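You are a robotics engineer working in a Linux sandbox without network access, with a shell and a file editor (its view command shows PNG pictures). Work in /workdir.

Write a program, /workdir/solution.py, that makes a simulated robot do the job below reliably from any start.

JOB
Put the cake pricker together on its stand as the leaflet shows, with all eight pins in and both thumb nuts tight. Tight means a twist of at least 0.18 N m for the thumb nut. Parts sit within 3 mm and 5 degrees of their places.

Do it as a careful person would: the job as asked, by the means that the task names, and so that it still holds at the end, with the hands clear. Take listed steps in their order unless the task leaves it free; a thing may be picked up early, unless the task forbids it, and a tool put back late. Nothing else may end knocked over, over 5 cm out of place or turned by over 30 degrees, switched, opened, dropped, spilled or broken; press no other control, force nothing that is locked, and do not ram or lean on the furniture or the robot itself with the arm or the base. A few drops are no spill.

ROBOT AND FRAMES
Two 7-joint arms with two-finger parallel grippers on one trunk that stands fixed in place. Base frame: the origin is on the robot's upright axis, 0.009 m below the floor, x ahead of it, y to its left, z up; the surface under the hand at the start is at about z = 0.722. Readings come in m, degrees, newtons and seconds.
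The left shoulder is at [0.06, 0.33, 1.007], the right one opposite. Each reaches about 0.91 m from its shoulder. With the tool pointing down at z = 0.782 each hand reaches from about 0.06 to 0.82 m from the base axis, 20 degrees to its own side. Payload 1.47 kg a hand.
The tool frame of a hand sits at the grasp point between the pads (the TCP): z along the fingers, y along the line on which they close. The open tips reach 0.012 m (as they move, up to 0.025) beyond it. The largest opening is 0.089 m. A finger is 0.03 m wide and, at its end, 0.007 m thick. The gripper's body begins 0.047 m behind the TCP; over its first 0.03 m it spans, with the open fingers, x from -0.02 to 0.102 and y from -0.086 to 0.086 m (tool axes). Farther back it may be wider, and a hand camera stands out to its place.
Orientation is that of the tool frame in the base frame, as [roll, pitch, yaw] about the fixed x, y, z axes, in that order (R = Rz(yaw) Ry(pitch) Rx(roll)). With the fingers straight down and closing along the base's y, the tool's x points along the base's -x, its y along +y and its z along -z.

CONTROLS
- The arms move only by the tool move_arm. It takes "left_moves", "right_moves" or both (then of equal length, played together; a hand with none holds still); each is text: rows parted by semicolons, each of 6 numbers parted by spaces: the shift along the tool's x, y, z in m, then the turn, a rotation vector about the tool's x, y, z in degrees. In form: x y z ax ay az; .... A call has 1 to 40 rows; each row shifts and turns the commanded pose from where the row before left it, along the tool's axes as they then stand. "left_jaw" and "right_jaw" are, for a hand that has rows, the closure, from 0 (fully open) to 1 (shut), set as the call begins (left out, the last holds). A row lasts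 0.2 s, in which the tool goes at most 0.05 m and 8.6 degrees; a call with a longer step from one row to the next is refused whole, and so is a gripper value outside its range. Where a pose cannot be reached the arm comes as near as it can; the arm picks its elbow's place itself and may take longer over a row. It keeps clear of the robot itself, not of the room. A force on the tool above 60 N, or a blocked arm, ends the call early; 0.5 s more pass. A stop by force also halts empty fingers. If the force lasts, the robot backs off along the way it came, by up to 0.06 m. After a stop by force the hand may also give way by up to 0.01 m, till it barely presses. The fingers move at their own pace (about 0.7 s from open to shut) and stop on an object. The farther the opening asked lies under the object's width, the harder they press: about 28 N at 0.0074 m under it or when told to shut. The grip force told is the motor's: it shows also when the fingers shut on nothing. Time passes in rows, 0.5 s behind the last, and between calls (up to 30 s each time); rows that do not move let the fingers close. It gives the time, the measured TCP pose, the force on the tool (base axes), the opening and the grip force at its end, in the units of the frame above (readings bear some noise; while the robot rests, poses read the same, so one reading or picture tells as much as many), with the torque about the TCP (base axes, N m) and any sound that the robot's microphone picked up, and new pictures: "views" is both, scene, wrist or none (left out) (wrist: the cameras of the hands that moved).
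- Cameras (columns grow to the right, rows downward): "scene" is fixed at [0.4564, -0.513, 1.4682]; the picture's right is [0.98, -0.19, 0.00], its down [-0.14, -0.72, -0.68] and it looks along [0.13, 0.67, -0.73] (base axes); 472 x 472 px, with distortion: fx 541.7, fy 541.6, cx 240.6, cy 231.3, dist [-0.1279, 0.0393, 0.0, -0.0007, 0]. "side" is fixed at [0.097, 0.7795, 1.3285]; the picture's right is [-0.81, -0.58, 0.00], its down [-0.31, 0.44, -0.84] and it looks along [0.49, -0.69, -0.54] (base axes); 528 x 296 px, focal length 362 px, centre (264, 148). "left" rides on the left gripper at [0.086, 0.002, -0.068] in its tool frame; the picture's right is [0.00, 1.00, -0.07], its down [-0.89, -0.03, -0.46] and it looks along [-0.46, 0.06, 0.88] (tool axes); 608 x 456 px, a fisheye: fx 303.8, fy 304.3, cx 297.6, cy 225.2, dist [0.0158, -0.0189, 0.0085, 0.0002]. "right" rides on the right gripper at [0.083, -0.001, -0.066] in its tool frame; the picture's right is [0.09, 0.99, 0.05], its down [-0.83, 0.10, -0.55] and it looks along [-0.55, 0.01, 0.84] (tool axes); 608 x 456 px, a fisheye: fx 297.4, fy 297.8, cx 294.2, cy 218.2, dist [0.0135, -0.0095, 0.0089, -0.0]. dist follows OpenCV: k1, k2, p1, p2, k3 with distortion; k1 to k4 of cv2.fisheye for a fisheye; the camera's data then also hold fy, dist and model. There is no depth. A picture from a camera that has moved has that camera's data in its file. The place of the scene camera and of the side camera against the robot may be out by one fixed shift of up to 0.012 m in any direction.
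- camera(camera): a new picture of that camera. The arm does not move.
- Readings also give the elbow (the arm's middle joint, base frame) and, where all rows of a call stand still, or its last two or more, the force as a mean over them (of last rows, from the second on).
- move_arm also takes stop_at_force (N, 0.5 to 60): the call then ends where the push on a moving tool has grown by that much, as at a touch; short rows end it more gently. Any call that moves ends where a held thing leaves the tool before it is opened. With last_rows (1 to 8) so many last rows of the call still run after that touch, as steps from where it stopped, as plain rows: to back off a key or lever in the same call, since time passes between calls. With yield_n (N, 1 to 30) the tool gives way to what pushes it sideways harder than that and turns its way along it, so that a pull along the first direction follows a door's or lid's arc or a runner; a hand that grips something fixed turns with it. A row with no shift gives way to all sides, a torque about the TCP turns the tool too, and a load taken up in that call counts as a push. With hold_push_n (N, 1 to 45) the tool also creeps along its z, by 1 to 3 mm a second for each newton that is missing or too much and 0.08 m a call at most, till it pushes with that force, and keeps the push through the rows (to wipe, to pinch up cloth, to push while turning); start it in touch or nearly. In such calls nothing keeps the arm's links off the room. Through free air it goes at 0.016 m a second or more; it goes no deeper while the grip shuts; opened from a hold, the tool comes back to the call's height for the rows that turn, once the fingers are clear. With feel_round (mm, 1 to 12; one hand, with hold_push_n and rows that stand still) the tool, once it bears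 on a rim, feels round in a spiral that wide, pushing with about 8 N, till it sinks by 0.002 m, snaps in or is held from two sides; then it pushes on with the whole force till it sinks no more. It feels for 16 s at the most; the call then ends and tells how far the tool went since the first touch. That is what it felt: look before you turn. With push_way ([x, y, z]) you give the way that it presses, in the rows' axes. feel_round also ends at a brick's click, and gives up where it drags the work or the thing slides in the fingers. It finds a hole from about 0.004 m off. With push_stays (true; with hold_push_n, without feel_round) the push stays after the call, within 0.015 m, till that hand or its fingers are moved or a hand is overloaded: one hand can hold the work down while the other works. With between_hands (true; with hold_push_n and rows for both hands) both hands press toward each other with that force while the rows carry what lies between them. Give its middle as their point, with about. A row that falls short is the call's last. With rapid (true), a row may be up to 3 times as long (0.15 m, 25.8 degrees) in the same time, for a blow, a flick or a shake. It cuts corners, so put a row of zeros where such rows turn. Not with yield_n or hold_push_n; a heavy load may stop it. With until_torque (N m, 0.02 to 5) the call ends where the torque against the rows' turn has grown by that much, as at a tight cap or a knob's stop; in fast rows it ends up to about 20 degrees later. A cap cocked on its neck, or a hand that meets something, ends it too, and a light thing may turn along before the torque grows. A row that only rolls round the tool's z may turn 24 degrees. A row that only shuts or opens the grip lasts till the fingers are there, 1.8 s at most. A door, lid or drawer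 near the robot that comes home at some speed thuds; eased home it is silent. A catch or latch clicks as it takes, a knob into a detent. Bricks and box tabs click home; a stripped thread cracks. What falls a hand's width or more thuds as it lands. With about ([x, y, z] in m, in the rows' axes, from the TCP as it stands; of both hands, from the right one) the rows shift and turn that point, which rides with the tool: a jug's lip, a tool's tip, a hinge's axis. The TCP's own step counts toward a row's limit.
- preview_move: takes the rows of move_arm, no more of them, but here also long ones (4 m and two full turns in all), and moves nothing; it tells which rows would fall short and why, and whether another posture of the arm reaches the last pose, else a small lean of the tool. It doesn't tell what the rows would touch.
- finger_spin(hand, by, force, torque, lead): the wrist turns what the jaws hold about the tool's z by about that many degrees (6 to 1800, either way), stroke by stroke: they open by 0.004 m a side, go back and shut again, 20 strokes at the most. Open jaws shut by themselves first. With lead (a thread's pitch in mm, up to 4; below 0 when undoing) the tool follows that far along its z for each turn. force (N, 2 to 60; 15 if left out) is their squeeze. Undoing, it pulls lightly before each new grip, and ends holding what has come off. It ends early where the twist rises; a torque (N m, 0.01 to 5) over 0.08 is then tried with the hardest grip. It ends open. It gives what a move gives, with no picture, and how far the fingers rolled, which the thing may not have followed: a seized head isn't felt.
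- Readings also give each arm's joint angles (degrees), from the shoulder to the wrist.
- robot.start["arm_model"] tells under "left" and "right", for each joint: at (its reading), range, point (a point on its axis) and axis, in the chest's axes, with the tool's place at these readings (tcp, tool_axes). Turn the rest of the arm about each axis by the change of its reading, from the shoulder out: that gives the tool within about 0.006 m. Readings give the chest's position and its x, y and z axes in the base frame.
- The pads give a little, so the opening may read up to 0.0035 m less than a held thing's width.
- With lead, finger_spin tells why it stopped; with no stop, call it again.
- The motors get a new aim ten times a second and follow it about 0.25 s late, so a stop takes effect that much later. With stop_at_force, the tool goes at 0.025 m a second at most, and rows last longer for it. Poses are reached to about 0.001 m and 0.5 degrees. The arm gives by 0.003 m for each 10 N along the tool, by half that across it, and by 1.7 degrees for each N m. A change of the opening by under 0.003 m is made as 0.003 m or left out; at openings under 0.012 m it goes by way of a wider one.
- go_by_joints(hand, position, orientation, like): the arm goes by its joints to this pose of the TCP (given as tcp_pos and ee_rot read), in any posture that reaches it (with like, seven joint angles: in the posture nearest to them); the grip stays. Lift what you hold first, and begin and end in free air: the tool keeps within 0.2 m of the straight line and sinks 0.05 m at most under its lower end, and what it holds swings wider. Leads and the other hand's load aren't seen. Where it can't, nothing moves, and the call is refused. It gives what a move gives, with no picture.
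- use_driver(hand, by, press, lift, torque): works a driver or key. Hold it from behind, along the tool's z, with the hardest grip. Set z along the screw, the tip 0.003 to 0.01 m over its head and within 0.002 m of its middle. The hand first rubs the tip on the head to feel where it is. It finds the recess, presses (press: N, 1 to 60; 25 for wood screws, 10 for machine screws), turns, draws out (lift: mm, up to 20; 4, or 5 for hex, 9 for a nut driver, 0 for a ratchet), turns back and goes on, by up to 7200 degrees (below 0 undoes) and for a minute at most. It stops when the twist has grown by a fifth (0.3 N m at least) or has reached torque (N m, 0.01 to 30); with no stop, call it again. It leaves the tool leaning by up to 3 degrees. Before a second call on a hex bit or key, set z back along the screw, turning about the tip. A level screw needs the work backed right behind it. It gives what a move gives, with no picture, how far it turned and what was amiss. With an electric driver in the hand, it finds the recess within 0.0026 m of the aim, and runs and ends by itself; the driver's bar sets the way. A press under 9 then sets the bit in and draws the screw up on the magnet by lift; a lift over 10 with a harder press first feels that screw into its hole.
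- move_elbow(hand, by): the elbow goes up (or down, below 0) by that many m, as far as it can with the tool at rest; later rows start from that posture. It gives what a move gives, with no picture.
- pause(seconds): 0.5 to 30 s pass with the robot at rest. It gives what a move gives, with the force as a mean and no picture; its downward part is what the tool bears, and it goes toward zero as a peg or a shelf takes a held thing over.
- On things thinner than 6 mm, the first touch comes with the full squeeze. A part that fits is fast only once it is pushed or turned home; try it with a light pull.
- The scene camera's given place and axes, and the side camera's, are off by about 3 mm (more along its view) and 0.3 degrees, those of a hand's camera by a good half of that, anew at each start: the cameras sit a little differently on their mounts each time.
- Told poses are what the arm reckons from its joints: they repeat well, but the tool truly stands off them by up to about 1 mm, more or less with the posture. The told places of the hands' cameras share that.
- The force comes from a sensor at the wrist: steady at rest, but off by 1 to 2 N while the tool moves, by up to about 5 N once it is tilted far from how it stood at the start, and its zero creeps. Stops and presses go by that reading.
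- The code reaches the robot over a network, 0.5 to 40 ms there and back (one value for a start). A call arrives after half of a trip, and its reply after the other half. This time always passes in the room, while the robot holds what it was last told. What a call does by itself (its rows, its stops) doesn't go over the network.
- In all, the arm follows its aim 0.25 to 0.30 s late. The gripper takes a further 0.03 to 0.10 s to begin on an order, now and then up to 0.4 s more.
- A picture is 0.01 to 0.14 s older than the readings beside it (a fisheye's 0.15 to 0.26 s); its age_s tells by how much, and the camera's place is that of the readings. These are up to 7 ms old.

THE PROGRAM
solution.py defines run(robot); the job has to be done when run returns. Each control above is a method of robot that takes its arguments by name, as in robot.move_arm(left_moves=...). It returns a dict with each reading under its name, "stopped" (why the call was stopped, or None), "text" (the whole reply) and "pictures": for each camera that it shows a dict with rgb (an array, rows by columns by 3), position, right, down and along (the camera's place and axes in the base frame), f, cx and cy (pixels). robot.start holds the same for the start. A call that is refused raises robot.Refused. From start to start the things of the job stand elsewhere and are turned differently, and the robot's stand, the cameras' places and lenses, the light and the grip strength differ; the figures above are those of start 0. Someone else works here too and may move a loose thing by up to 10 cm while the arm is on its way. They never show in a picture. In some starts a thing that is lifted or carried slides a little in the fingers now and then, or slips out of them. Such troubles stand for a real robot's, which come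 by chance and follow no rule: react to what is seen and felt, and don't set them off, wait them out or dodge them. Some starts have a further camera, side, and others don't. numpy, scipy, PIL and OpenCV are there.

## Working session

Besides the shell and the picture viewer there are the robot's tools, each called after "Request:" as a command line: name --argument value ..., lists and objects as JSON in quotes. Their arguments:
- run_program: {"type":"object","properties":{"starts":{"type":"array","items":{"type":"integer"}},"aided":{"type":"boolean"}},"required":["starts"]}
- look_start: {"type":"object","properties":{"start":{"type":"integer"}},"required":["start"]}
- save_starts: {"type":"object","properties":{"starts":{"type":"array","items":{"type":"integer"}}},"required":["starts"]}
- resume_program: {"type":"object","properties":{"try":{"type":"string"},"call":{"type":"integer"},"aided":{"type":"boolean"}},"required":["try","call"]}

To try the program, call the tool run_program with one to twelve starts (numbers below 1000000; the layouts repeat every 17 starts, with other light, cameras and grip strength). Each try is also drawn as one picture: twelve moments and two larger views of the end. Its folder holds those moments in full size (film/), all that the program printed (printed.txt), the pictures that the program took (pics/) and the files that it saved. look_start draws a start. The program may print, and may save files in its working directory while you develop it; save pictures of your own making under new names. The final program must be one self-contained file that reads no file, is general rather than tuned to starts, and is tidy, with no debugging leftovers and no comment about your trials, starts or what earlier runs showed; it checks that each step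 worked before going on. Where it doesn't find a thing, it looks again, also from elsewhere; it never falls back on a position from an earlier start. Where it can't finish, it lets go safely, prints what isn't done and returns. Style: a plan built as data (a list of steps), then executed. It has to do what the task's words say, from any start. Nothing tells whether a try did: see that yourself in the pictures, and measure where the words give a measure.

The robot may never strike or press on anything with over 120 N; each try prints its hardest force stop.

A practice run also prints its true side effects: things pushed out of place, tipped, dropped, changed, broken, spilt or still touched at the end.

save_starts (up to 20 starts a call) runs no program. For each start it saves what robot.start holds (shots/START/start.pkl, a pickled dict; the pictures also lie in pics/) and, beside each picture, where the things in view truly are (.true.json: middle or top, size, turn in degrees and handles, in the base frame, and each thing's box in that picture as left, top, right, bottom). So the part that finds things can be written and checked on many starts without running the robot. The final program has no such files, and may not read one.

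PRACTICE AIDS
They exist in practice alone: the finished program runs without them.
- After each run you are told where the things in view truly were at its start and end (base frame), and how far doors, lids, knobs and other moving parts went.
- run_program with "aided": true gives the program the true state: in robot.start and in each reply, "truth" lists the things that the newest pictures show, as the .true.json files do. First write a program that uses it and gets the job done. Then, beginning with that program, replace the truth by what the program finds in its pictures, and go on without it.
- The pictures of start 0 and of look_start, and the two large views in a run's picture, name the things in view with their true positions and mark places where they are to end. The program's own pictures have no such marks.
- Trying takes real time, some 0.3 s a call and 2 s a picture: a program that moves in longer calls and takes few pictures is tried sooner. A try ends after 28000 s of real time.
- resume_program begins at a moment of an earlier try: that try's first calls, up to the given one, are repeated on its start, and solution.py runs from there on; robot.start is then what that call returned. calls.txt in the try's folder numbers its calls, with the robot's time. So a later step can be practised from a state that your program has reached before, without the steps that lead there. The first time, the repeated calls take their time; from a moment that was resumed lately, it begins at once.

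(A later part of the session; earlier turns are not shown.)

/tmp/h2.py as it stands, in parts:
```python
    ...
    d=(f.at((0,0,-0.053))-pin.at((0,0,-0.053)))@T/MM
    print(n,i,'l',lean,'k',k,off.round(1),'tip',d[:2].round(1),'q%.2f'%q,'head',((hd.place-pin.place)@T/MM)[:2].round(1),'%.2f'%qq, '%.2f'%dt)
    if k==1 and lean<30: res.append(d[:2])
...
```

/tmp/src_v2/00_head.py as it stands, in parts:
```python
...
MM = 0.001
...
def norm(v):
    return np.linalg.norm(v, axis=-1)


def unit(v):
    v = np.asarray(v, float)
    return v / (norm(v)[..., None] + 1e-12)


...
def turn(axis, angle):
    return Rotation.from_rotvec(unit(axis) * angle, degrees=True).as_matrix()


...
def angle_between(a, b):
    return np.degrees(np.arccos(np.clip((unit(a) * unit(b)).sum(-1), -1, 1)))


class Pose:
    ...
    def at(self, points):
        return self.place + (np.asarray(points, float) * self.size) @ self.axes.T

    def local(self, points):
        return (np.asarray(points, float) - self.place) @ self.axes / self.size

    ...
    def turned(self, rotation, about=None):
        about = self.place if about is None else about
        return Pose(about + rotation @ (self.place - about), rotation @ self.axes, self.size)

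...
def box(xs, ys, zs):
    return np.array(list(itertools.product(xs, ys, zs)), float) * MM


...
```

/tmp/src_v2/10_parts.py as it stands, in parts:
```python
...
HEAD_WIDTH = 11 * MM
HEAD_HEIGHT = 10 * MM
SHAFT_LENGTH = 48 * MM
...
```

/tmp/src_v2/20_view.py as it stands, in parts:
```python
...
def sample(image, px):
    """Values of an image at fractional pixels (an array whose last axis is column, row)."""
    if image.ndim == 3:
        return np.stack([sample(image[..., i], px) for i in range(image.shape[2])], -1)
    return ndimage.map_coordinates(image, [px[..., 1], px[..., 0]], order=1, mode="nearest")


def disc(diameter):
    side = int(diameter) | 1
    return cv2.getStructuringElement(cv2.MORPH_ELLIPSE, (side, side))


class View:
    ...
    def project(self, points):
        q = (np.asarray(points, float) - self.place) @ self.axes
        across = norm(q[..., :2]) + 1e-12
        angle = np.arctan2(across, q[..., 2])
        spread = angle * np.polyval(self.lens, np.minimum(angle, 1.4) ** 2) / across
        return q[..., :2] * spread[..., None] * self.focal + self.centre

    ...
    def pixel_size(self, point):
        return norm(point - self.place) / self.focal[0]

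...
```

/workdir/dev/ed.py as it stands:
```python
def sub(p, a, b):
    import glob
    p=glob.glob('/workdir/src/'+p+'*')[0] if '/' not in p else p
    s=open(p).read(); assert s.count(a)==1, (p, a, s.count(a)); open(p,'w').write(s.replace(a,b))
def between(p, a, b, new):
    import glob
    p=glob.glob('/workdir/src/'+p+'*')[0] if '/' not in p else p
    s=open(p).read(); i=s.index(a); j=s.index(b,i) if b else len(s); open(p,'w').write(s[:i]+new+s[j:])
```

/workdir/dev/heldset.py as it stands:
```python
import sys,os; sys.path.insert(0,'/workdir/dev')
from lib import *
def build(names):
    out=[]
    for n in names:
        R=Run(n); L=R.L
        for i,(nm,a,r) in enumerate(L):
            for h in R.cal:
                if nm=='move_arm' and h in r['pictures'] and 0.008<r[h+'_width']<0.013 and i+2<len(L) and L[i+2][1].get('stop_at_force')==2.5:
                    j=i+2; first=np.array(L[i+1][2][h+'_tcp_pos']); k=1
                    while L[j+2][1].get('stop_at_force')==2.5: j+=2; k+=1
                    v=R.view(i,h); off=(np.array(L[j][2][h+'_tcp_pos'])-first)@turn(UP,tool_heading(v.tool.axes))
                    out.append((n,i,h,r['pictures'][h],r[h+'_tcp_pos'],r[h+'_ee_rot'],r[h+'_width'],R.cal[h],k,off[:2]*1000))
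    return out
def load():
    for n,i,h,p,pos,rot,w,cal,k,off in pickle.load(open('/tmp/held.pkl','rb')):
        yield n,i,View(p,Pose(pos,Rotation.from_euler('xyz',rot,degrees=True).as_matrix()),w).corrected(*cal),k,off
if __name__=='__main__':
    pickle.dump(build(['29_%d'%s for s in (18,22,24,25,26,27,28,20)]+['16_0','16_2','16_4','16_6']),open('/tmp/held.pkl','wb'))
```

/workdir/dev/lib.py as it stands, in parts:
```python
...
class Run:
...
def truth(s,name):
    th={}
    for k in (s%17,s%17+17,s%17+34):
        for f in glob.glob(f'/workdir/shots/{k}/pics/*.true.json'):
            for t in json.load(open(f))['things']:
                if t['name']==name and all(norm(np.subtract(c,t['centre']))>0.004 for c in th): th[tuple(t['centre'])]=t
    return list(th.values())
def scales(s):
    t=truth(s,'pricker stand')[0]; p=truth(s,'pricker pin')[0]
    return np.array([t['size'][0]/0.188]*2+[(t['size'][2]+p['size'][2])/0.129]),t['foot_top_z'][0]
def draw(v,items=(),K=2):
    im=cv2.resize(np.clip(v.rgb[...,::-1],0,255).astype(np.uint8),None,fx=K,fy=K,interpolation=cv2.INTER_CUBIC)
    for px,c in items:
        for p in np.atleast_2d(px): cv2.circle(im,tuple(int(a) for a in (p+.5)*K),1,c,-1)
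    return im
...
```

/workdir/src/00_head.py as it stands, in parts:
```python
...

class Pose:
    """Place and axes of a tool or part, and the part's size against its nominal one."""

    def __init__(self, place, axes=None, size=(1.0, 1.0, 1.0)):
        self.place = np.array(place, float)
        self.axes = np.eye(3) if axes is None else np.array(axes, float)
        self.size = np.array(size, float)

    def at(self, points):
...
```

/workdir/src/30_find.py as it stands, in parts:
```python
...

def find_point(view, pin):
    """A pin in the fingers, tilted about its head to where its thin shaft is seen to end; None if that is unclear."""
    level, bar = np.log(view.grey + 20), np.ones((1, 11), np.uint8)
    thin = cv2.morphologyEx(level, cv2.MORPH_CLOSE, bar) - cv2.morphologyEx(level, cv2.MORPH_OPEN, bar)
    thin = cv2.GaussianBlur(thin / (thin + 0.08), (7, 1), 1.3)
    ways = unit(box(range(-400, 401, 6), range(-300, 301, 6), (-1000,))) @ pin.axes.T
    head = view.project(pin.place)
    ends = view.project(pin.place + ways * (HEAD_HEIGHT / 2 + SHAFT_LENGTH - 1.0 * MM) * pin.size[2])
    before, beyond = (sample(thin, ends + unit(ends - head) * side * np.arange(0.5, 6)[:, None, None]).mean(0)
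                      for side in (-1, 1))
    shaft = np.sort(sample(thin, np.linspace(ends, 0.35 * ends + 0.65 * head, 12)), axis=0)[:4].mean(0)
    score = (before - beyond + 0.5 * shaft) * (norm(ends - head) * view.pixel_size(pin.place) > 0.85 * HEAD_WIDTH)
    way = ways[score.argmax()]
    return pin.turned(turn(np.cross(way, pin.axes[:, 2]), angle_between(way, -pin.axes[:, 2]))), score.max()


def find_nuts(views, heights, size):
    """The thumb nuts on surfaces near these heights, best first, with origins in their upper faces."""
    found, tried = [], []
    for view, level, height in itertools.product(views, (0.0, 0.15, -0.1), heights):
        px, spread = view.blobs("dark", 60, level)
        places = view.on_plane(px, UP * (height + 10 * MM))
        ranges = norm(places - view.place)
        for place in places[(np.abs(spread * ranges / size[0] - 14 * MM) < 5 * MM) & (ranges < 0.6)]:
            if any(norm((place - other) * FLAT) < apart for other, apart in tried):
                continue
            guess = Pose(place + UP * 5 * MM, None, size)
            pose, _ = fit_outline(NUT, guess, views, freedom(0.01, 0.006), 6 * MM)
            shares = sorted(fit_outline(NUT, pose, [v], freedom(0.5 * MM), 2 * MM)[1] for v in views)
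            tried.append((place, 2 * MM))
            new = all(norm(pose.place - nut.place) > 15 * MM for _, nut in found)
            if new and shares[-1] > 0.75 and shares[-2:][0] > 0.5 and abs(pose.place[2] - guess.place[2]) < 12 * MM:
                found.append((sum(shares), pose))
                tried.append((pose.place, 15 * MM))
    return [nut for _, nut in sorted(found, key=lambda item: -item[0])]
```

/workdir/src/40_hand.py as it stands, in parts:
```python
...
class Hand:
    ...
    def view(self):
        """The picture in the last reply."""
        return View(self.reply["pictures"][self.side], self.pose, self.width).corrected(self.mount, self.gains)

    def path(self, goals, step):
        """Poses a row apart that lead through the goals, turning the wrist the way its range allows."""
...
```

View /tmp/m.png

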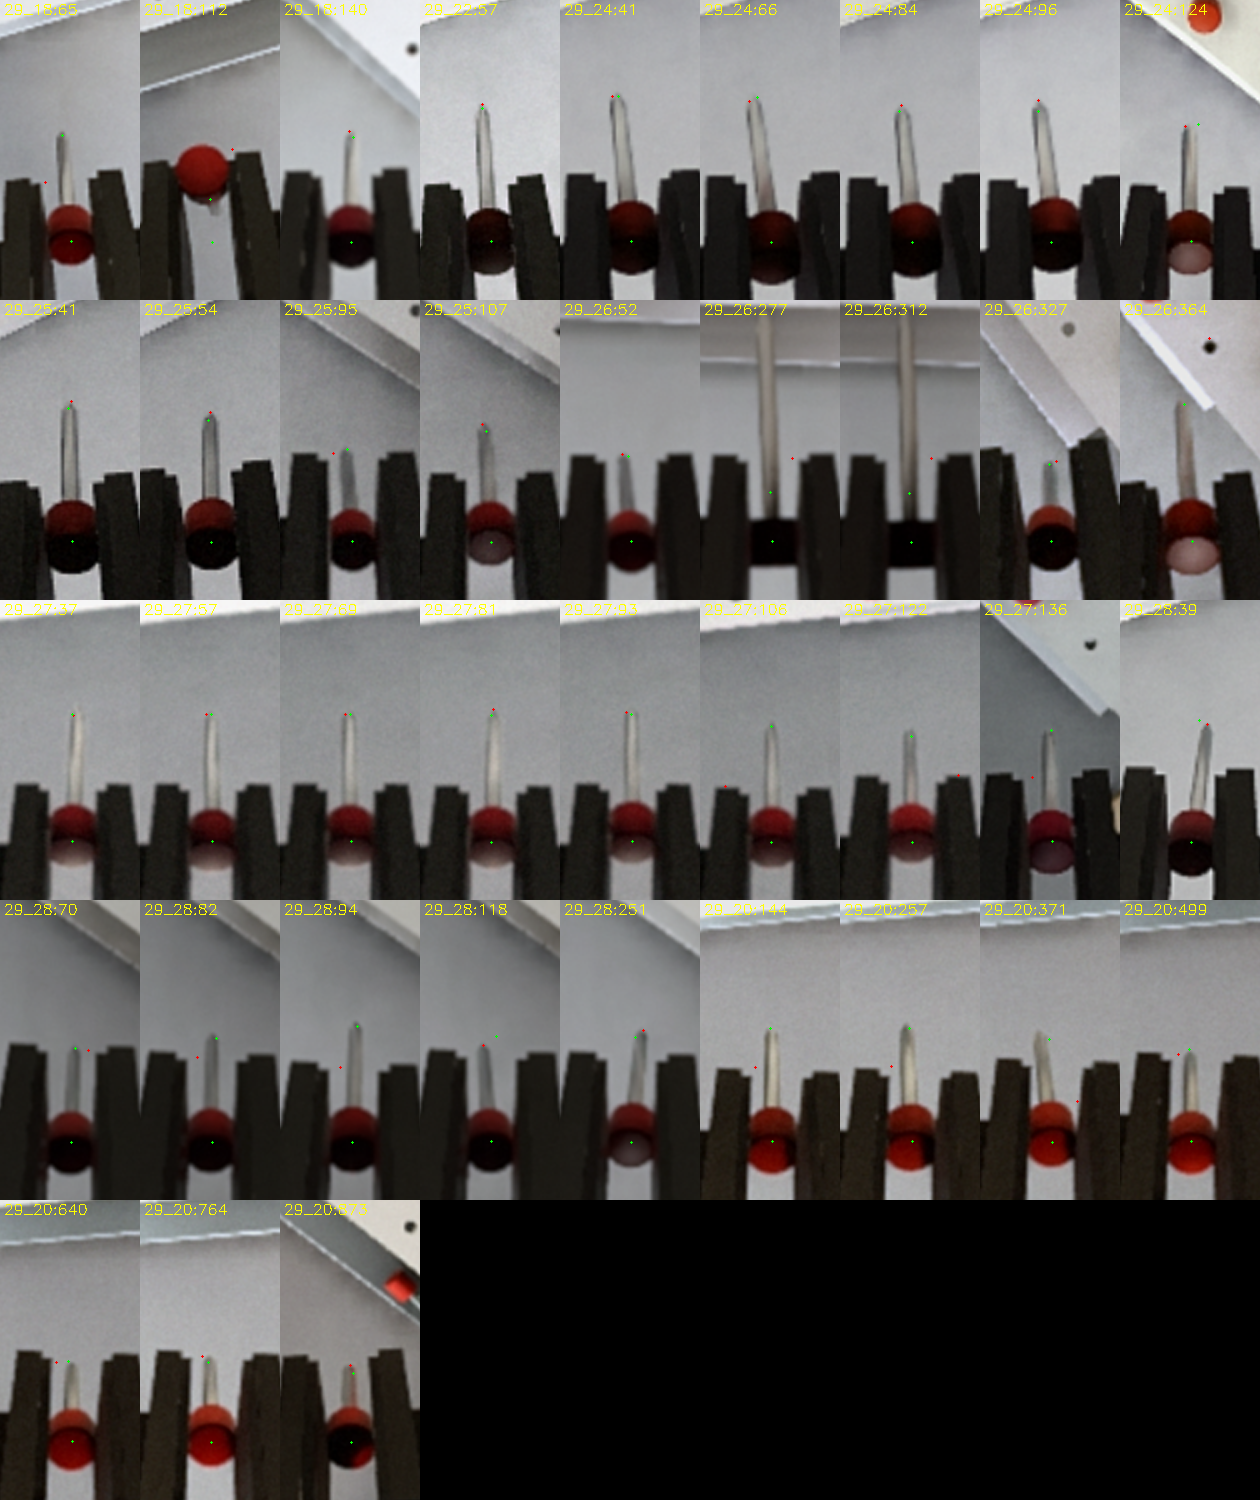

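```bash
cd /workdir/dev; python3 - <<'EOF'
from ed import *
between('30','def find_point(view, pin):','def find_nuts(views','''def find_point(view, pin):
    """A pin in the fingers, tilted about its head to where its shaft is seen to end, and how plainly that shows."""
    head, size = view.project(pin.place), view.pixel_size(pin.place)
    ways = unit(box(range(-400, 401, 6), range(-300, 301, 6), (-1000,))) @ pin.axes.T
    ends = view.project(pin.place + ways * (HEAD_HEIGHT / 2 + SHAFT_LENGTH) * pin.size[2])
    ground = np.percentile(sample(view.grey, ends), 70)
    fingers = cv2.morphologyEx(((view.grey < 0.42 * ground) | (view.red > 0)).astype(np.uint8), cv2.MORPH_OPEN, disc(5))
    clear = cv2.dilate(fingers, np.ones((7, 7), np.uint8)) == 0
    grey = np.where(clear, view.grey, ground).astype(np.uint8)
    thin = cv2.GaussianBlur(np.abs(view.grey - cv2.medianBlur(grey, 21)) * clear / ground, (9, 1), 1.6)
    thin /= thin + 0.05
    before, beyond = (sample(thin, ends + unit(ends - head) * side * np.arange(0.5, 7)[:, None, None]).mean(0)
                      for side in (-1, 1))
    root = head + unit(ends - head) * HEAD_WIDTH / size
    shaft = np.sort(sample(thin, np.linspace(ends, root, 12)), axis=0)[:4].mean(0)
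    score = (before - beyond + shaft) * (norm(ends - head) * size > 1.1 * HEAD_WIDTH)
    return pin.turned(turn_onto(-pin.axes[:, 2], ways[score.argmax()])), score.max()


''')
sub('00','''class Pose:''','''def turn_onto(a, b):
    """The least rotation that turns one direction into another."""
    return turn(np.cross(a, b), angle_between(a, b))


class Pose:''')
EOF
cd ..; sed -i 's/-0.052/-0.053/g; s/^    print(n,i,/    if k>1 or norm(d)>1.5 or q<0.6: print(n,i,/' /tmp/h2.py; python3 /tmp/h2.py
```

```text
29_18 29 l 0 k 1 [0.2 0.2] tip [-2.   1.6] q1.09 head [ 0.5 -0.4] 1.00 0.04
29_18 41 l 0 k 1 [ 0.9 -0. ] tip [-2.3  1.3] q1.17 head [ 1. -0.] 1.00 0.03
29_18 112 l 32 k 1 [ 0.3 -0. ] tip [18.9 -8.9] q0.43 head [0. 0.] 0.00 0.03
29_18 140 l 8 k 1 [-0.1  0.1] tip [1.2 1.3] q1.31 head [1.8 0.8] 0.69 0.03
29_18 152 l 4 k 1 [-0.7  0.4] tip [-1.4  0.9] q1.35 head [-0.1  0.9] 0.57 0.03
29_22 57 l 0 k 2 [-1.9  0.5] tip [ 0.5 -0. ] q1.30 head [0. 0.] 0.00 0.03
29_24 41 l 0 k 1 [-0.   0.1] tip [-1.1  1.9] q1.16 head [0.8 0.2] 1.00 0.03
29_24 54 l 0 k 1 [0.7 0.2] tip [-3.3  1.9] q1.14 head [-1.3  0. ] 1.00 0.03
29_24 66 l 0 k 4 [-1.6 -0.5] tip [-2.3  2.9] q1.11 head [-1.4 -0.2] 1.00 0.03
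29_24 96 l 4 k 1 [-0.6 -0.1] tip [2.4 0.3] q1.24 head [ 1.9 -0.5] 0.85 0.03
29_24 124 l 4 k 1 [0.1 0.2] tip [-1.1  3.5] q1.36 head [-0.3  0.4] 0.92 0.03
29_25 41 l 4 k 1 [-0.2 -0.1] tip [ 0.8 -1.3] q1.35 head [ 1.1 -0. ] 0.60 0.03
29_25 54 l 8 k 1 [-0.5  0.3] tip [ 1.5 -0.9] q1.44 head [ 2.1 -0.2] 0.71 0.03
29_25 107 l 8 k 1 [ 0.7 -0.2] tip [1.8 0.6] q1.30 head [0. 0.] 0.00 0.03
29_26 52 l 20 k 2 [0.7 0.4] tip [0.2 1.4] q1.40 head [0.  0.3] 1.00 0.03
29_26 277 l 32 k 1 [-0.2 -0.1] tip [14.7  6.2] q1.18 head [0. 0.] 0.00 0.03
29_26 312 l 32 k 1 [ 0.7 -0.8] tip [14.   6.6] q1.22 head [0. 0.] 0.00 0.03
29_26 364 l 4 k 1 [-0.4 -0.4] tip [11.9 -1. ] q1.14 head [0. 0.] 0.00 0.03
29_27 37 l 0 k 5 [0.3 0.6] tip [-1.3  0.3] q0.78 head [0. 0.] 0.00 0.03
29_27 57 l 0 k 1 [0.4 0.1] tip [-1.   1.6] q0.94 head [0. 0.] 0.00 0.03
29_27 69 l 0 k 1 [0.4 0.5] tip [-1.   2.2] q0.92 head [0. 0.] 0.00 0.03
29_27 93 l 0 k 1 [ 0.8 -0.4] tip [-0.4  1.9] q1.01 head [0. 0.] 0.00 0.03
29_27 106 l 4 k 3 [ 1.6 -0.2] tip [0.2 0.3] q1.00 head [0. 0.] 0.00 0.03
29_27 122 l 8 k 1 [0.4 0. ] tip [1.1 1.6] q1.18 head [0. 0.] 0.00 0.03
29_27 136 l 8 k 1 [ 0.6 -0.1] tip [-1.3  2.2] q1.10 head [-0.1  0.4] 1.00 0.03
29_28 39 l 8 k 9 [2.9 0.9] tip [-1.7 -2.3] q1.39 head [-0.1  0. ] 1.00 0.03
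29_28 118 l 12 k 17 [-4.   1.9] tip [-3.3  2.9] q1.33 head [0.4 1.3] 0.77 0.03
29_28 251 l 12 k 1 [0.4 0.1] tip [ 1.5 -2.6] q1.27 head [0. 0.] 0.00 0.03
29_20 144 l 8 k 1 [0.3 0.3] tip [-1.5  1. ] q1.30 head [ 0.2 -0. ] 1.00 0.03
29_20 257 l 8 k 1 [ 0.  -0.2] tip [0.6 1.7] q1.23 head [1.  0.4] 1.00 0.03
29_20 371 l 12 k 4 [-0.  -1.1] tip [2.  3.4] q1.26 head [2.2 0.6] 1.00 0.03
29_20 499 l 16 k 9 [ 2.5 -0.2] tip [-1.5  0.7] q1.36 head [-0.2  0.7] 0.92 0.03
29_20 873 l 24 k 1 [0.1 0.3] tip [2.3 0.7] q1.39 head [1.3 0.2] 1.00 0.03
[-0.11  0.63] [[1.14 0.96]
 [1.96 1.55]]
```

View /tmp/m.png

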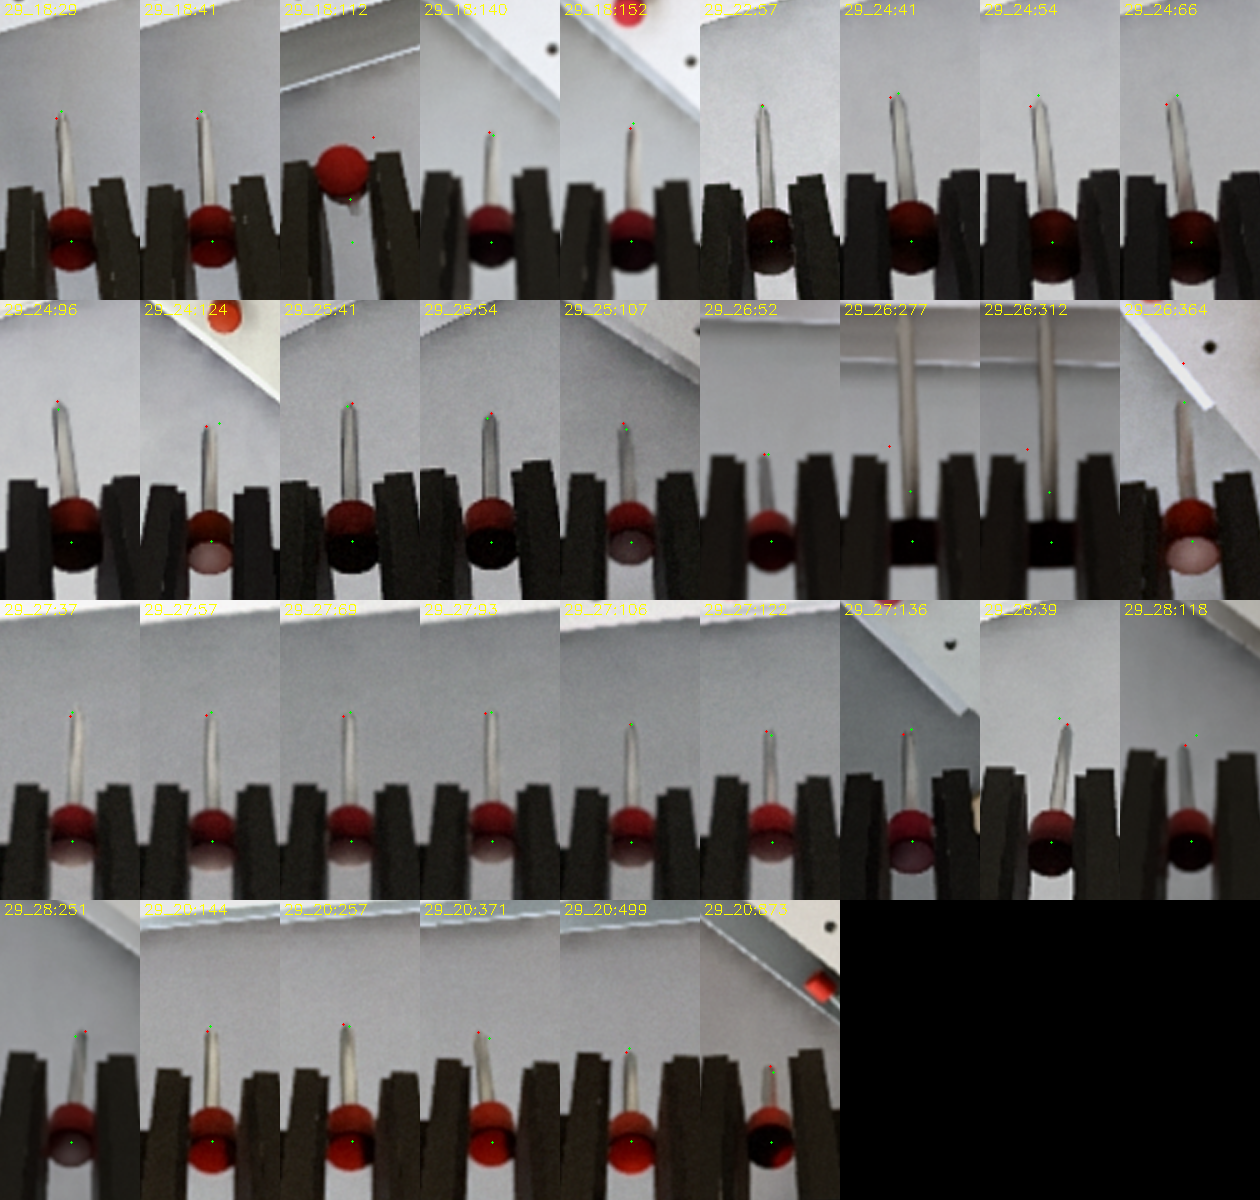

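```bash
cd /workdir; for a in "20 56 66" "28 164 179" "26 115 133" "22 170 186"; do set -- $a; echo == $1; awk -v a=$2 -v b=$3 '$1>=a && $1<=b' runs/029_start$1/notes.txt | grep -v "plate \[" | cut -c1-150; done; grep -n "pick_up" runs/029_start22/notes.txt | head -5
```

```text
== 20
56 stock True [1.007 1.007 1.085] table 0.7910 [678.5 175.5 853.1] y83.46 t0.0 ['[642.1 484.4 818.5] y88.21 t1.6'] 7 [[632.0, 116.0, 808.0], [1114.0, 
64    shaft [631.  114.8 802.2] h-100.5 s-4.8 q0.577
64    shaft [631.  114.8 802.2] h-100.5 s-4.8 q0.577
64    grasp c468 [631.  114.8 802.2] y79.50 t85.2 left h-76 l48
64    grasp c311 [631.  114.8 802.2] y79.50 t85.2 left h54 l48
66 FAILED put pin 1 into the back row
== 28
164 stock False [0.897 0.897 1.018] table 0.7027 [709.1  34.9 761.3] y85.41 t0.0 ['[737.3 353.  728.9] y136.58 t2.9'] 2 [[675.0, 59.0, 716.0]] ['[ 640
172 stock True [0.897 0.897 1.018] table 0.7027 [709.2  34.5 761.5] y85.43 t0.0 ['[737.2 352.8 729.1] y136.50 t3.8'] 2 [[675.0, 59.0, 716.0]] ['[ 640.
177    shaft [674.4  58.5 714.2] h-13.5 s-6.8 q0.522
177    shaft [674.4  58.5 714.2] h-15.0 s-4.8 q0.505
177    grasp c305 [674.4  58.5 714.2] y165.00 t85.2 right h345 l48
177    grasp c261 [674.4  58.5 714.2] y165.00 t85.2 left h345 l8
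179 FAILED put pin 2 into the front row
== 26
127 STEP 4 put pin 3 into the back row
131    shaft [ 585.2 -243.5  798.7] h64.5 s-4.8 q0.833
131    shaft [ 585.2 -243.5  798.7] h64.5 s-4.8 q0.833
131    grasp c446 [ 585.2 -243.5  798.7] y-115.50 t85.2 right h65 l48
131    grasp c378 [ 585.2 -243.5  798.7] y-115.50 t85.2 right h65 l40
133 FAILED put pin 3 into the back row
== 22
172    track_stand cover [646.2 298.5 781.5] y99.24 t0.0 d [-0.7  0.7  0.3] q0.98
172 stock True [0.933 0.933 1.019] table 0.6988 [646.2 298.5 758.1] y99.24 t0.0 [] 0 [] ['[746.9 -64.6 713.9] y0.00 t0.0', '[884.4 136.4 710.8] y0.00 
173    track_stand cover [646.7 298.  781.2] y99.21 t0.0 d [ 0.5 -0.5 -0.3] q0.95
174    look_at_stud  [636.5 360.6 799.5] y0.00 t0.0 d [0. 0. 0.] q0.00
174    grasp c14 [746.9 -64.6 713.9] y0.00 t0.0 left h-30 l20
176    pick_up  [747.6 -64.1 714.3] y0.00 t0.0 d [0.7 0.6 0.4] q0.77
176    pick_up  [747.5 -63.8 714.3] y0.00 t0.0 d [-0.1  0.3  0. ] q0.88
178    pick_up  [747.4 -63.8 714. ] y0.00 t0.0 d [-0.1  0.   0. ] q0.86
181    track_stand cover [646.2 297.9 780.9] y99.19 t0.0 d [-0.5 -0.1 -0.4] q1.00
181    start_nut  [566.5 301.3 879.6] y176.63 t0.2 d [-3.9  0.2  0. ] q0.50
72:158    pick_up  [756.3 -68.7 713.3] y0.00 t0.0 d [0.1 1.8 1. ] q1.00
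73:158    pick_up  [756.2 -68.7 713.3] y0.00 t0.0 d [-0.1  0.   0. ] q1.00
74:160    pick_up  [756.3 -68.8 714. ] y0.00 t0.0 d [ 0.2 -0.1  0. ] q1.00
81:176    pick_up  [747.6 -64.1 714.3] y0.00 t0.0 d [0.7 0.6 0.4] q0.77
82:176    pick_up  [747.5 -63.8 714.3] y0.00 t0.0 d [-0.1  0.3  0. ] q0.88
```

```bash
cd /workdir; cat > dev/zoom.py <<'EOF'
import sys; sys.path.insert(0,'/workdir/dev')
from lib import *
# out cols size  run:call,x,y,z(mm),half(px) ...
out,cols,S=sys.argv[1],int(sys.argv[2]),int(sys.argv[3]); ims=[]; last=None
for a in sys.argv[4:]:
    f,x,y,z,h=a.split(','); h=int(h); n,calls=f.split(':')
    if n!=last: R=Run(n); last=n
    for i in calls.split('+'):
        v=R.view(int(i)); c=v.project(np.array([x,y,z],float)*MM).astype(int)
        im=cv2.copyMakeBorder(np.clip(v.rgb[...,::-1],0,255).astype(np.uint8),h,h,h,h,0)[c[1]:c[1]+2*h,c[0]:c[0]+2*h]
        im=cv2.resize(im,(S,S),interpolation=cv2.INTER_CUBIC); cv2.putText(im,f'{n}:{i}',(3,14),0,0.5,(0,255,255),1); ims.append(im)
while len(ims)%cols: ims.append(ims[0]*0)
cv2.imwrite(out,np.vstack([np.hstack(ims[j:j+cols]) for j in range(0,len(ims),cols)]))
EOF
python3 dev/zoom.py /tmp/m.png 4 330 29_20:63,631,115,802,130 29_28:176,674,58,714,130 29_26:129+131,585,-243,799,150 29_22:158,756,-69,708,50 29_22:175+176,747,-64,710,50 29_22:181,566,301,875,80
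```

```text
(no output)
```

View /tmp/m.png

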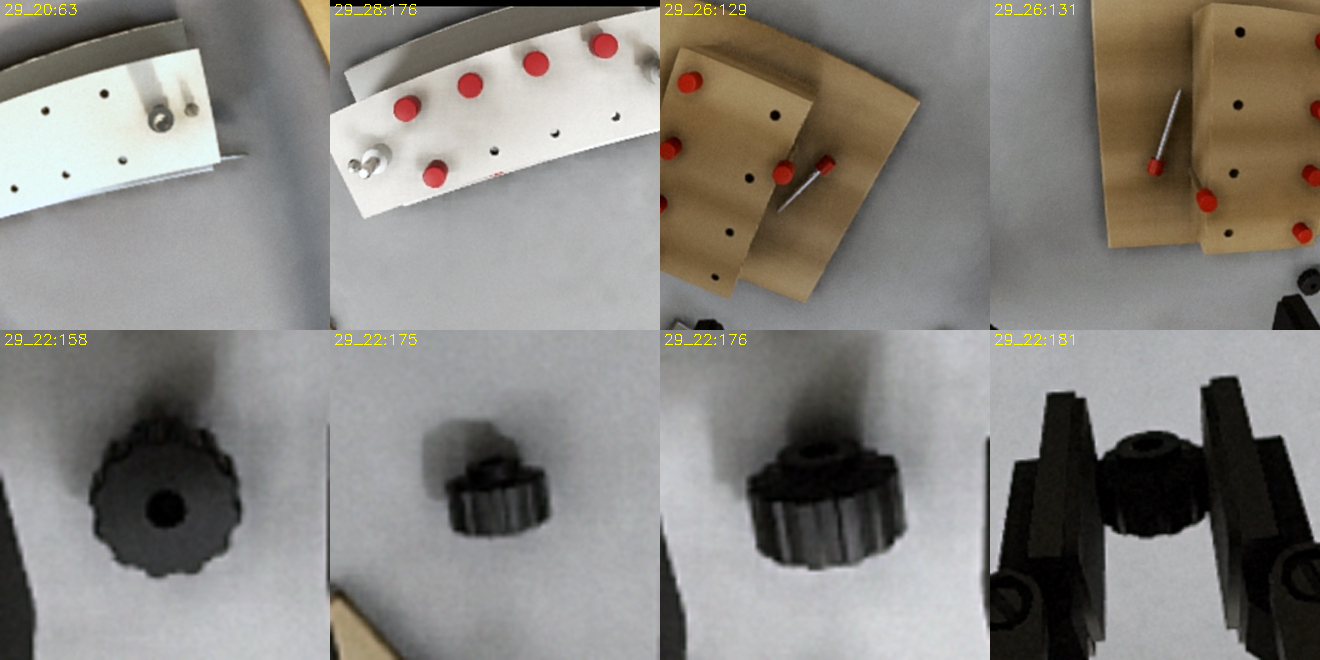

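```bash
cd /workdir; for s in 18 22 24 26 27; do awk '/STEP 11/{f=1} /STEP 13/{f=0} f' runs/029_start$s/notes.txt | grep -E "grasp|pick_up|start_nut" | head -10 | cut -c1-110; echo; done; python3 - <<'EOF'
import sys; sys.path.insert(0,'/workdir/dev')
from lib import *
for s in range(17):
    sc,tb=scales(s)
    print(s,[(t['centre'][:2],round((t['centre'][2]-tb)*1000),round(t['size'][2]*1000),[k for k in t if k not in('name','centre','size','yaw','box')]) for t in truth(s,'thumb nut')])
print(truth(0,'pin board'),truth(0,'plate board'),truth(0,'pricker stand'))
EOF
```

```text
173    grasp c37 [ 737.7 -150.7  721.3] y0.00 t0.0 right h-5 l24
177    pick_up  [ 736.8 -150.2  719.8] y0.00 t0.0 d [-0.8  0.5 -1.5] q0.80
177    pick_up  [ 736.8 -150.2  719.8] y0.00 t0.0 d [-0.1 -0.   0. ] q0.73
179    pick_up  [ 737.6 -150.5  721.4] y0.00 t0.0 d [ 0.8 -0.3  0. ] q0.73
182    start_nut  [574.9 108.4 872.7] y-139.66 t0.1 d [0.5 0.3 0. ] q1.00
205    grasp c102 [695.3 -45.6 720.5] y0.00 t0.0 left h19 l12
207    pick_up  [695.2 -44.9 721.2] y0.00 t0.0 d [-0.   0.7  0.7] q0.76
207    pick_up  [695.4 -44.8 721.2] y0.00 t0.0 d [0.2 0.1 0. ] q0.71
209    pick_up  [695.1 -44.9 720.5] y0.00 t0.0 d [-0.3 -0.1  0. ] q0.73
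212    start_nut  [575.8 180.1 873.4] y163.60 t0.1 d [0.  0.1 0. ] q1.00

155    grasp c14 [756.2 -70.5 712.3] y0.00 t0.0 left h-30 l24
158    pick_up  [756.3 -68.7 713.3] y0.00 t0.0 d [0.1 1.8 1. ] q1.00
158    pick_up  [756.2 -68.7 713.3] y0.00 t0.0 d [-0.1  0.   0. ] q1.00
160    pick_up  [756.3 -68.8 714. ] y0.00 t0.0 d [ 0.2 -0.1  0. ] q1.00
174    grasp c14 [746.9 -64.6 713.9] y0.00 t0.0 left h-30 l20
176    pick_up  [747.6 -64.1 714.3] y0.00 t0.0 d [0.7 0.6 0.4] q0.77
176    pick_up  [747.5 -63.8 714.3] y0.00 t0.0 d [-0.1  0.3  0. ] q0.88
178    pick_up  [747.4 -63.8 714. ] y0.00 t0.0 d [-0.1  0.   0. ] q0.86
181    start_nut  [566.5 301.3 879.6] y176.63 t0.2 d [-3.9  0.2  0. ] q0.50
346    grasp c16 [748.8 -63.7 713.4] y0.00 t0.0 left h0 l24

144    grasp c3 [735.3  78.2 721.1] y0.00 t0.0 left h-60 l4
146    pick_up  [735.   76.8 722.1] y0.00 t0.0 d [-0.4 -1.4  1. ] q0.97
146    pick_up  [734.8  76.8 722.1] y0.00 t0.0 d [-0.1 -0.   0. ] q0.97
148    pick_up  [735.   76.5 722.5] y0.00 t0.0 d [ 0.1 -0.2  0. ] q0.97
151    start_nut  [568.7 181.9 888.8] y163.90 t0.1 d [-1.3 -0.2  0. ] q1.00
170    grasp c3 [ 595.9 -207.7  722.3] y0.00 t0.0 right h63 l4
174    pick_up  [ 595.4 -208.3  721.9] y0.00 t0.0 d [-0.5 -0.5 -0.4] q0.99
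174    pick_up  [ 595.4 -208.3  721.9] y0.00 t0.0 d [ 0.  -0.1  0. ] q0.98
176    pick_up  [ 595.7 -207.9  722.8] y0.00 t0.0 d [0.3 0.5 0. ] q0.96
179    start_nut  [580.1 139.8 889.9] y-137.90 t0.1 d [-0.4  0.1  0. ] q1.00

385    grasp c0 [413.9 -89.  802. ] y0.00 t0.0 left h-50 l0
387    pick_up  [413.3 -88.9 800.3] y0.00 t0.0 d [-0.5  0.2 -1.7] q0.97
387    pick_up  [413.4 -88.9 800.3] y0.00 t0.0 d [ 0. -0.  0.] q0.95
389    pick_up  [413.8 -89.3 801.1] y0.00 t0.0 d [ 0.4 -0.5  0. ] q0.95
392    start_nut  [648.3  87.5 980.7] y157.70 t0.1 d [-0.6  0.1  0. ] q1.00
410    grasp c1 [ 718.6 -385.2  800.9] y0.00 t0.0 right h-65 l0
414    pick_up  [ 718.9 -386.2  801.6] y0.00 t0.0 d [ 0.3 -1.   0.8] q0.92
414    pick_up  [ 718.8 -386.2  801.6] y0.00 t0.0 d [-0.1  0.   0. ] q0.86
416    pick_up  [ 718.6 -385.7  801. ] y0.00 t0.0 d [-0.2  0.5  0. ] q0.86
419    start_nut  [632.2  37.5 980.6] y-147.20 t0.3 d [-0.6  0.   0. ] q1.00

173    grasp c9 [756.6 213.4 724.1] y0.00 t0.0 left h51 l4
175    pick_up  [757.1 212.9 722.9] y0.00 t0.0 d [ 0.5 -0.5 -1.2] q0.95
175    pick_up  [757.2 213.  722.9] y0.00 t0.0 d [0.1 0.1 0. ] q0.92
177    pick_up  [756.6 212.2 721.5] y0.00 t0.0 d [-0.6 -0.7  0. ] q0.92
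180    start_nut  [609.  168.7 890. ] y163.69 t0.2 d [-0.6  0.6  0. ] q0.72
201    grasp c85 [ 678.9 -105.3  731. ] y0.00 t0.0 right h-10 l8
205    pick_up  [ 679.9 -107.   732.6] y0.00 t0.0 d [ 1.1 -1.6  1.6] q0.65
205    pick_up  [ 679.9 -107.1  732.6] y0.00 t0.0 d [ 0.  -0.1  0. ] q0.67
207    pick_up  [ 678.7 -106.5  730.4] y0.00 t0.0 d [-1.2  0.6  0. ] q0.69
210    start_nut  [610.2 119.9 886.4] y-140.63 t0.3 d [-1.  -0.9  0. ] q1.00

0 [([0.766, -0.02], 7, 14, ['tilt', 'foot_top_z']), ([0.697, -0.158], 15, 14, ['tilt', 'foot_top_z'])]
1 [([0.737, -0.15], 15, 15, ['tilt', 'foot_top_z']), ([0.695, -0.045], 15, 15, ['tilt', 'foot_top_z'])]
2 [([0.7, 0.135], 7, 15, ['tilt', 'foot_top_z']), ([0.655, -0.258], 7, 15, ['tilt', 'foot_top_z'])]
3 [([0.896, -0.264], 8, 16, ['tilt', 'foot_top_z']), ([0.725, -0.051], 17, 16, ['tilt', 'foot_top_z'])]
4 [([0.801, 0.08], 8, 15, ['tilt', 'foot_top_z']), ([0.794, -0.061], 8, 15, ['tilt', 'foot_top_z'])]
5 [([0.756, -0.07], 8, 15, ['tilt', 'foot_top_z']), ([0.882, 0.136], 8, 15, ['tilt', 'foot_top_z'])]
6 [([0.764, 0.04], 7, 15, ['tilt', 'foot_top_z']), ([0.653, -0.395], 7, 15, ['tilt', 'foot_top_z'])]
7 [([0.596, -0.208], 7, 15, ['tilt', 'foot_top_z']), ([0.735, 0.077], 7, 15, ['tilt', 'foot_top_z'])]
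8 [([0.719, 0.208], 7, 15, ['tilt', 'foot_top_z']), ([0.899, -0.169], 7, 15, ['tilt', 'foot_top_z'])]
9 [([0.719, -0.386], 8, 16, ['tilt', 'foot_top_z']), ([0.414, -0.089], 8, 16, ['tilt', 'foot_top_z'])]
10 [([0.756, 0.212], 7, 15, ['tilt', 'foot_top_z']), ([0.678, -0.107], 15, 15, ['tilt', 'foot_top_z'])]
11 [([0.639, -0.329], 7, 15, ['tilt', 'foot_top_z']), ([0.577, -0.304], 7, 15, ['tilt', 'foot_top_z'])]
12 [([0.665, -0.175], 15, 14, ['tilt', 'foot_top_z']), ([0.469, -0.096], 8, 14, ['tilt', 'foot_top_z'])]
13 [([0.742, -0.219], 7, 14, ['tilt', 'foot_top_z']), ([0.521, -0.054], 7, 14, ['tilt', 'foot_top_z'])]
14 [([0.757, -0.048], 8, 17, ['tilt', 'foot_top_z']), ([0.782, 0.056], 8, 17, ['tilt', 'foot_top_z'])]
15 [([0.602, -0.286], 16, 15, ['tilt', 'foot_top_z']), ([0.588, -0.148], 16, 15, ['tilt', 'foot_top_z'])]
16 [([0.724, -0.013], 8, 15, ['tilt', 'foot_top_z']), ([0.844, -0.208], 8, 15, ['tilt', 'foot_top_z'])]
[{'name': 'pin board', 'centre': [0.619, -0.133, 0.75], 'size': [0.198, 0.198, 0.055], 'yaw': -98.0, 'tilt': 0, 'foot_top_z': [0.722, 0.777], 'box': [254, 105, 337, 153]}] [{'name': 'plate board', 'centre': [0.616, 0.437, 0.733], 'size': [0.215, 0.203, 0.021], 'yaw': -86.0, 'tilt': 0, 'foot_top_z': [0.722, 0.743], 'box': [95, 190, 229, 288]}] [{'name': 'pricker stand', 'centre': [0.663, 0.136, 0.756], 'size': [0.186, 0.099, 0.067], 'yaw': -92.0, 'tilt': 0, 'foot_top_z': [0.722, 0.789], 'box': [199, 132, 267, 185]}]
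```

```bash
cd /workdir; cat > /tmp/b1.py <<'EOF'
import sys; sys.path.insert(0,'/workdir/dev')
from lib import *
print({t['tilt'] for s in range(17) for t in truth(s,'thumb nut')}, [sorted(t['tilt'] for t in truth(s,'pricker pin') if t['tilt']>1) for s in range(17)])
ims=[]
for n,i in (('29_26',131),('29_18',175),('29_27',204),('29_24',173)):
    R=Run(n); s=int(n[3:]); sc,tb=scales(s)
    d,_=pickle.load(open(f'runs/029_start{s}/state1.pkl','rb')); b=Pose(*d['block'][0][0][1:]); b.size=sc
    mean=b.local(np.mean([p[1] for p in d['pins']],0)); b=Pose(b.at(np.round(mean/(0.04,0.05,1))*(0.04,0.05,0)),b.axes,sc)
    print(b.place,truth(s,'pin board')[0],sc)
    v=R.view(i); c=box((-75,75),(-40,40),(-5,))[[0,1,3,2,0]]; e=np.vstack([np.linspace(c[k],c[k+1],25) for k in range(4)])
    ims.append(draw(v,[(v.project(b.at(e)),(0,255,0))],1))
cv2.imwrite('/tmp/m.png',np.vstack([np.hstack(ims[:2]),np.hstack(ims[2:])]))
EOF
python3 /tmp/b1.py
```

```text
{0} [[], [], [], [2, 3], [], [], [], [2, 3], [], [3], [], [3, 6], [], [2, 6], [], [], [4]]Traceback (most recent call last):
  File "/tmp/b1.py", line 9, in <module>
    print(b.place,truth(s,'pin board')[0],sc)
                  ~~~~~~~~~~~~~~~~~~~~^^^
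IndexError: list index out of range
```

View /tmp/m.png

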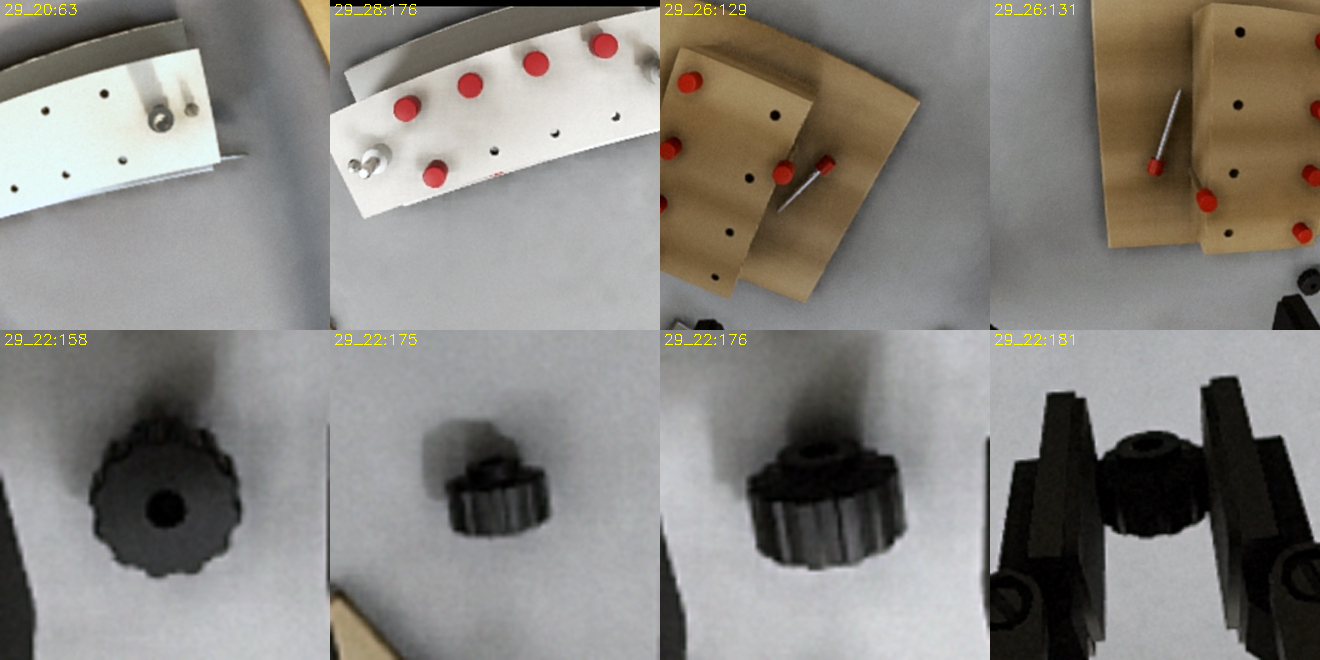

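```bash
cd /workdir; sed -i "s/,truth(s,'pin board')\[0\],sc/,sc/" /tmp/b1.py; python3 /tmp/b1.py
```

```text
{0} [[], [], [], [2, 3], [], [], [], [2, 3], [], [3], [], [3, 6], [], [2, 6], [], [], [4]]
[ 0.72 -0.15  0.85] [1.01 1.01 1.09]
[ 0.65 -0.1   0.76] [0.97 0.97 0.97]Traceback (most recent call last):
  File "/tmp/b1.py", line 10, in <module>
    v=R.view(i); c=box((-75,75),(-40,40),(-5,))[[0,1,3,2,0]]; e=np.vstack([np.linspace(c[k],c[k+1],25) for k in range(4)])
  File "/workdir/dev/lib.py", line 14, in view
    r=s.L[i][2]; h=h or [c for c in r['pictures'] if c in s.cal][0]
                        ~~~~~~~~~~~~~~~~~~~~~~~~~~~~~~~~~~~~~~~~^^^
IndexError: list index out of range
```

View /tmp/m.png

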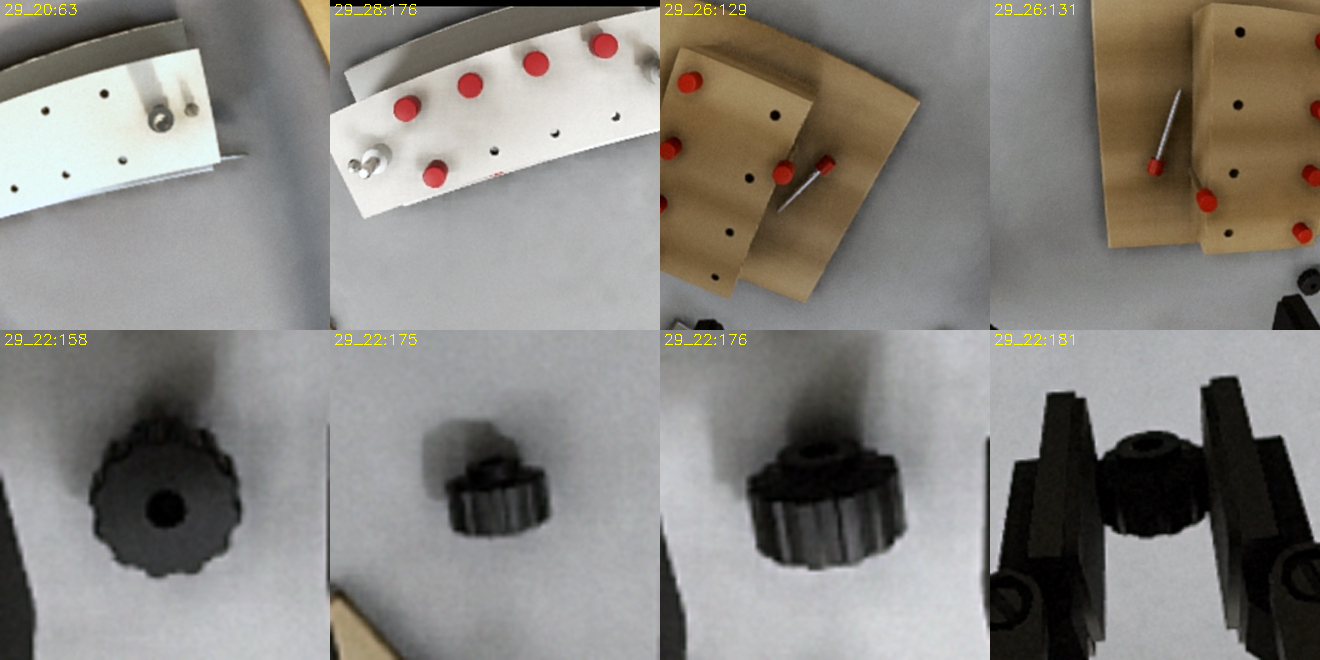

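```bash
cd /workdir; sed -i "s/('29_18',175)/('29_18',176)/" /tmp/b1.py; python3 /tmp/b1.py && echo OK
```

```text
{0} [[], [], [], [2, 3], [], [], [], [2, 3], [], [3], [], [3, 6], [], [2, 6], [], [], [4]]
[ 0.72 -0.15  0.85] [1.01 1.01 1.09]
[ 0.65 -0.1   0.76] [0.97 0.97 0.97]
[ 0.63 -0.07  0.77] [0.97 0.97 1.  ]
[ 0.64 -0.07  0.77] [0.97 0.97 0.98]
OK
```

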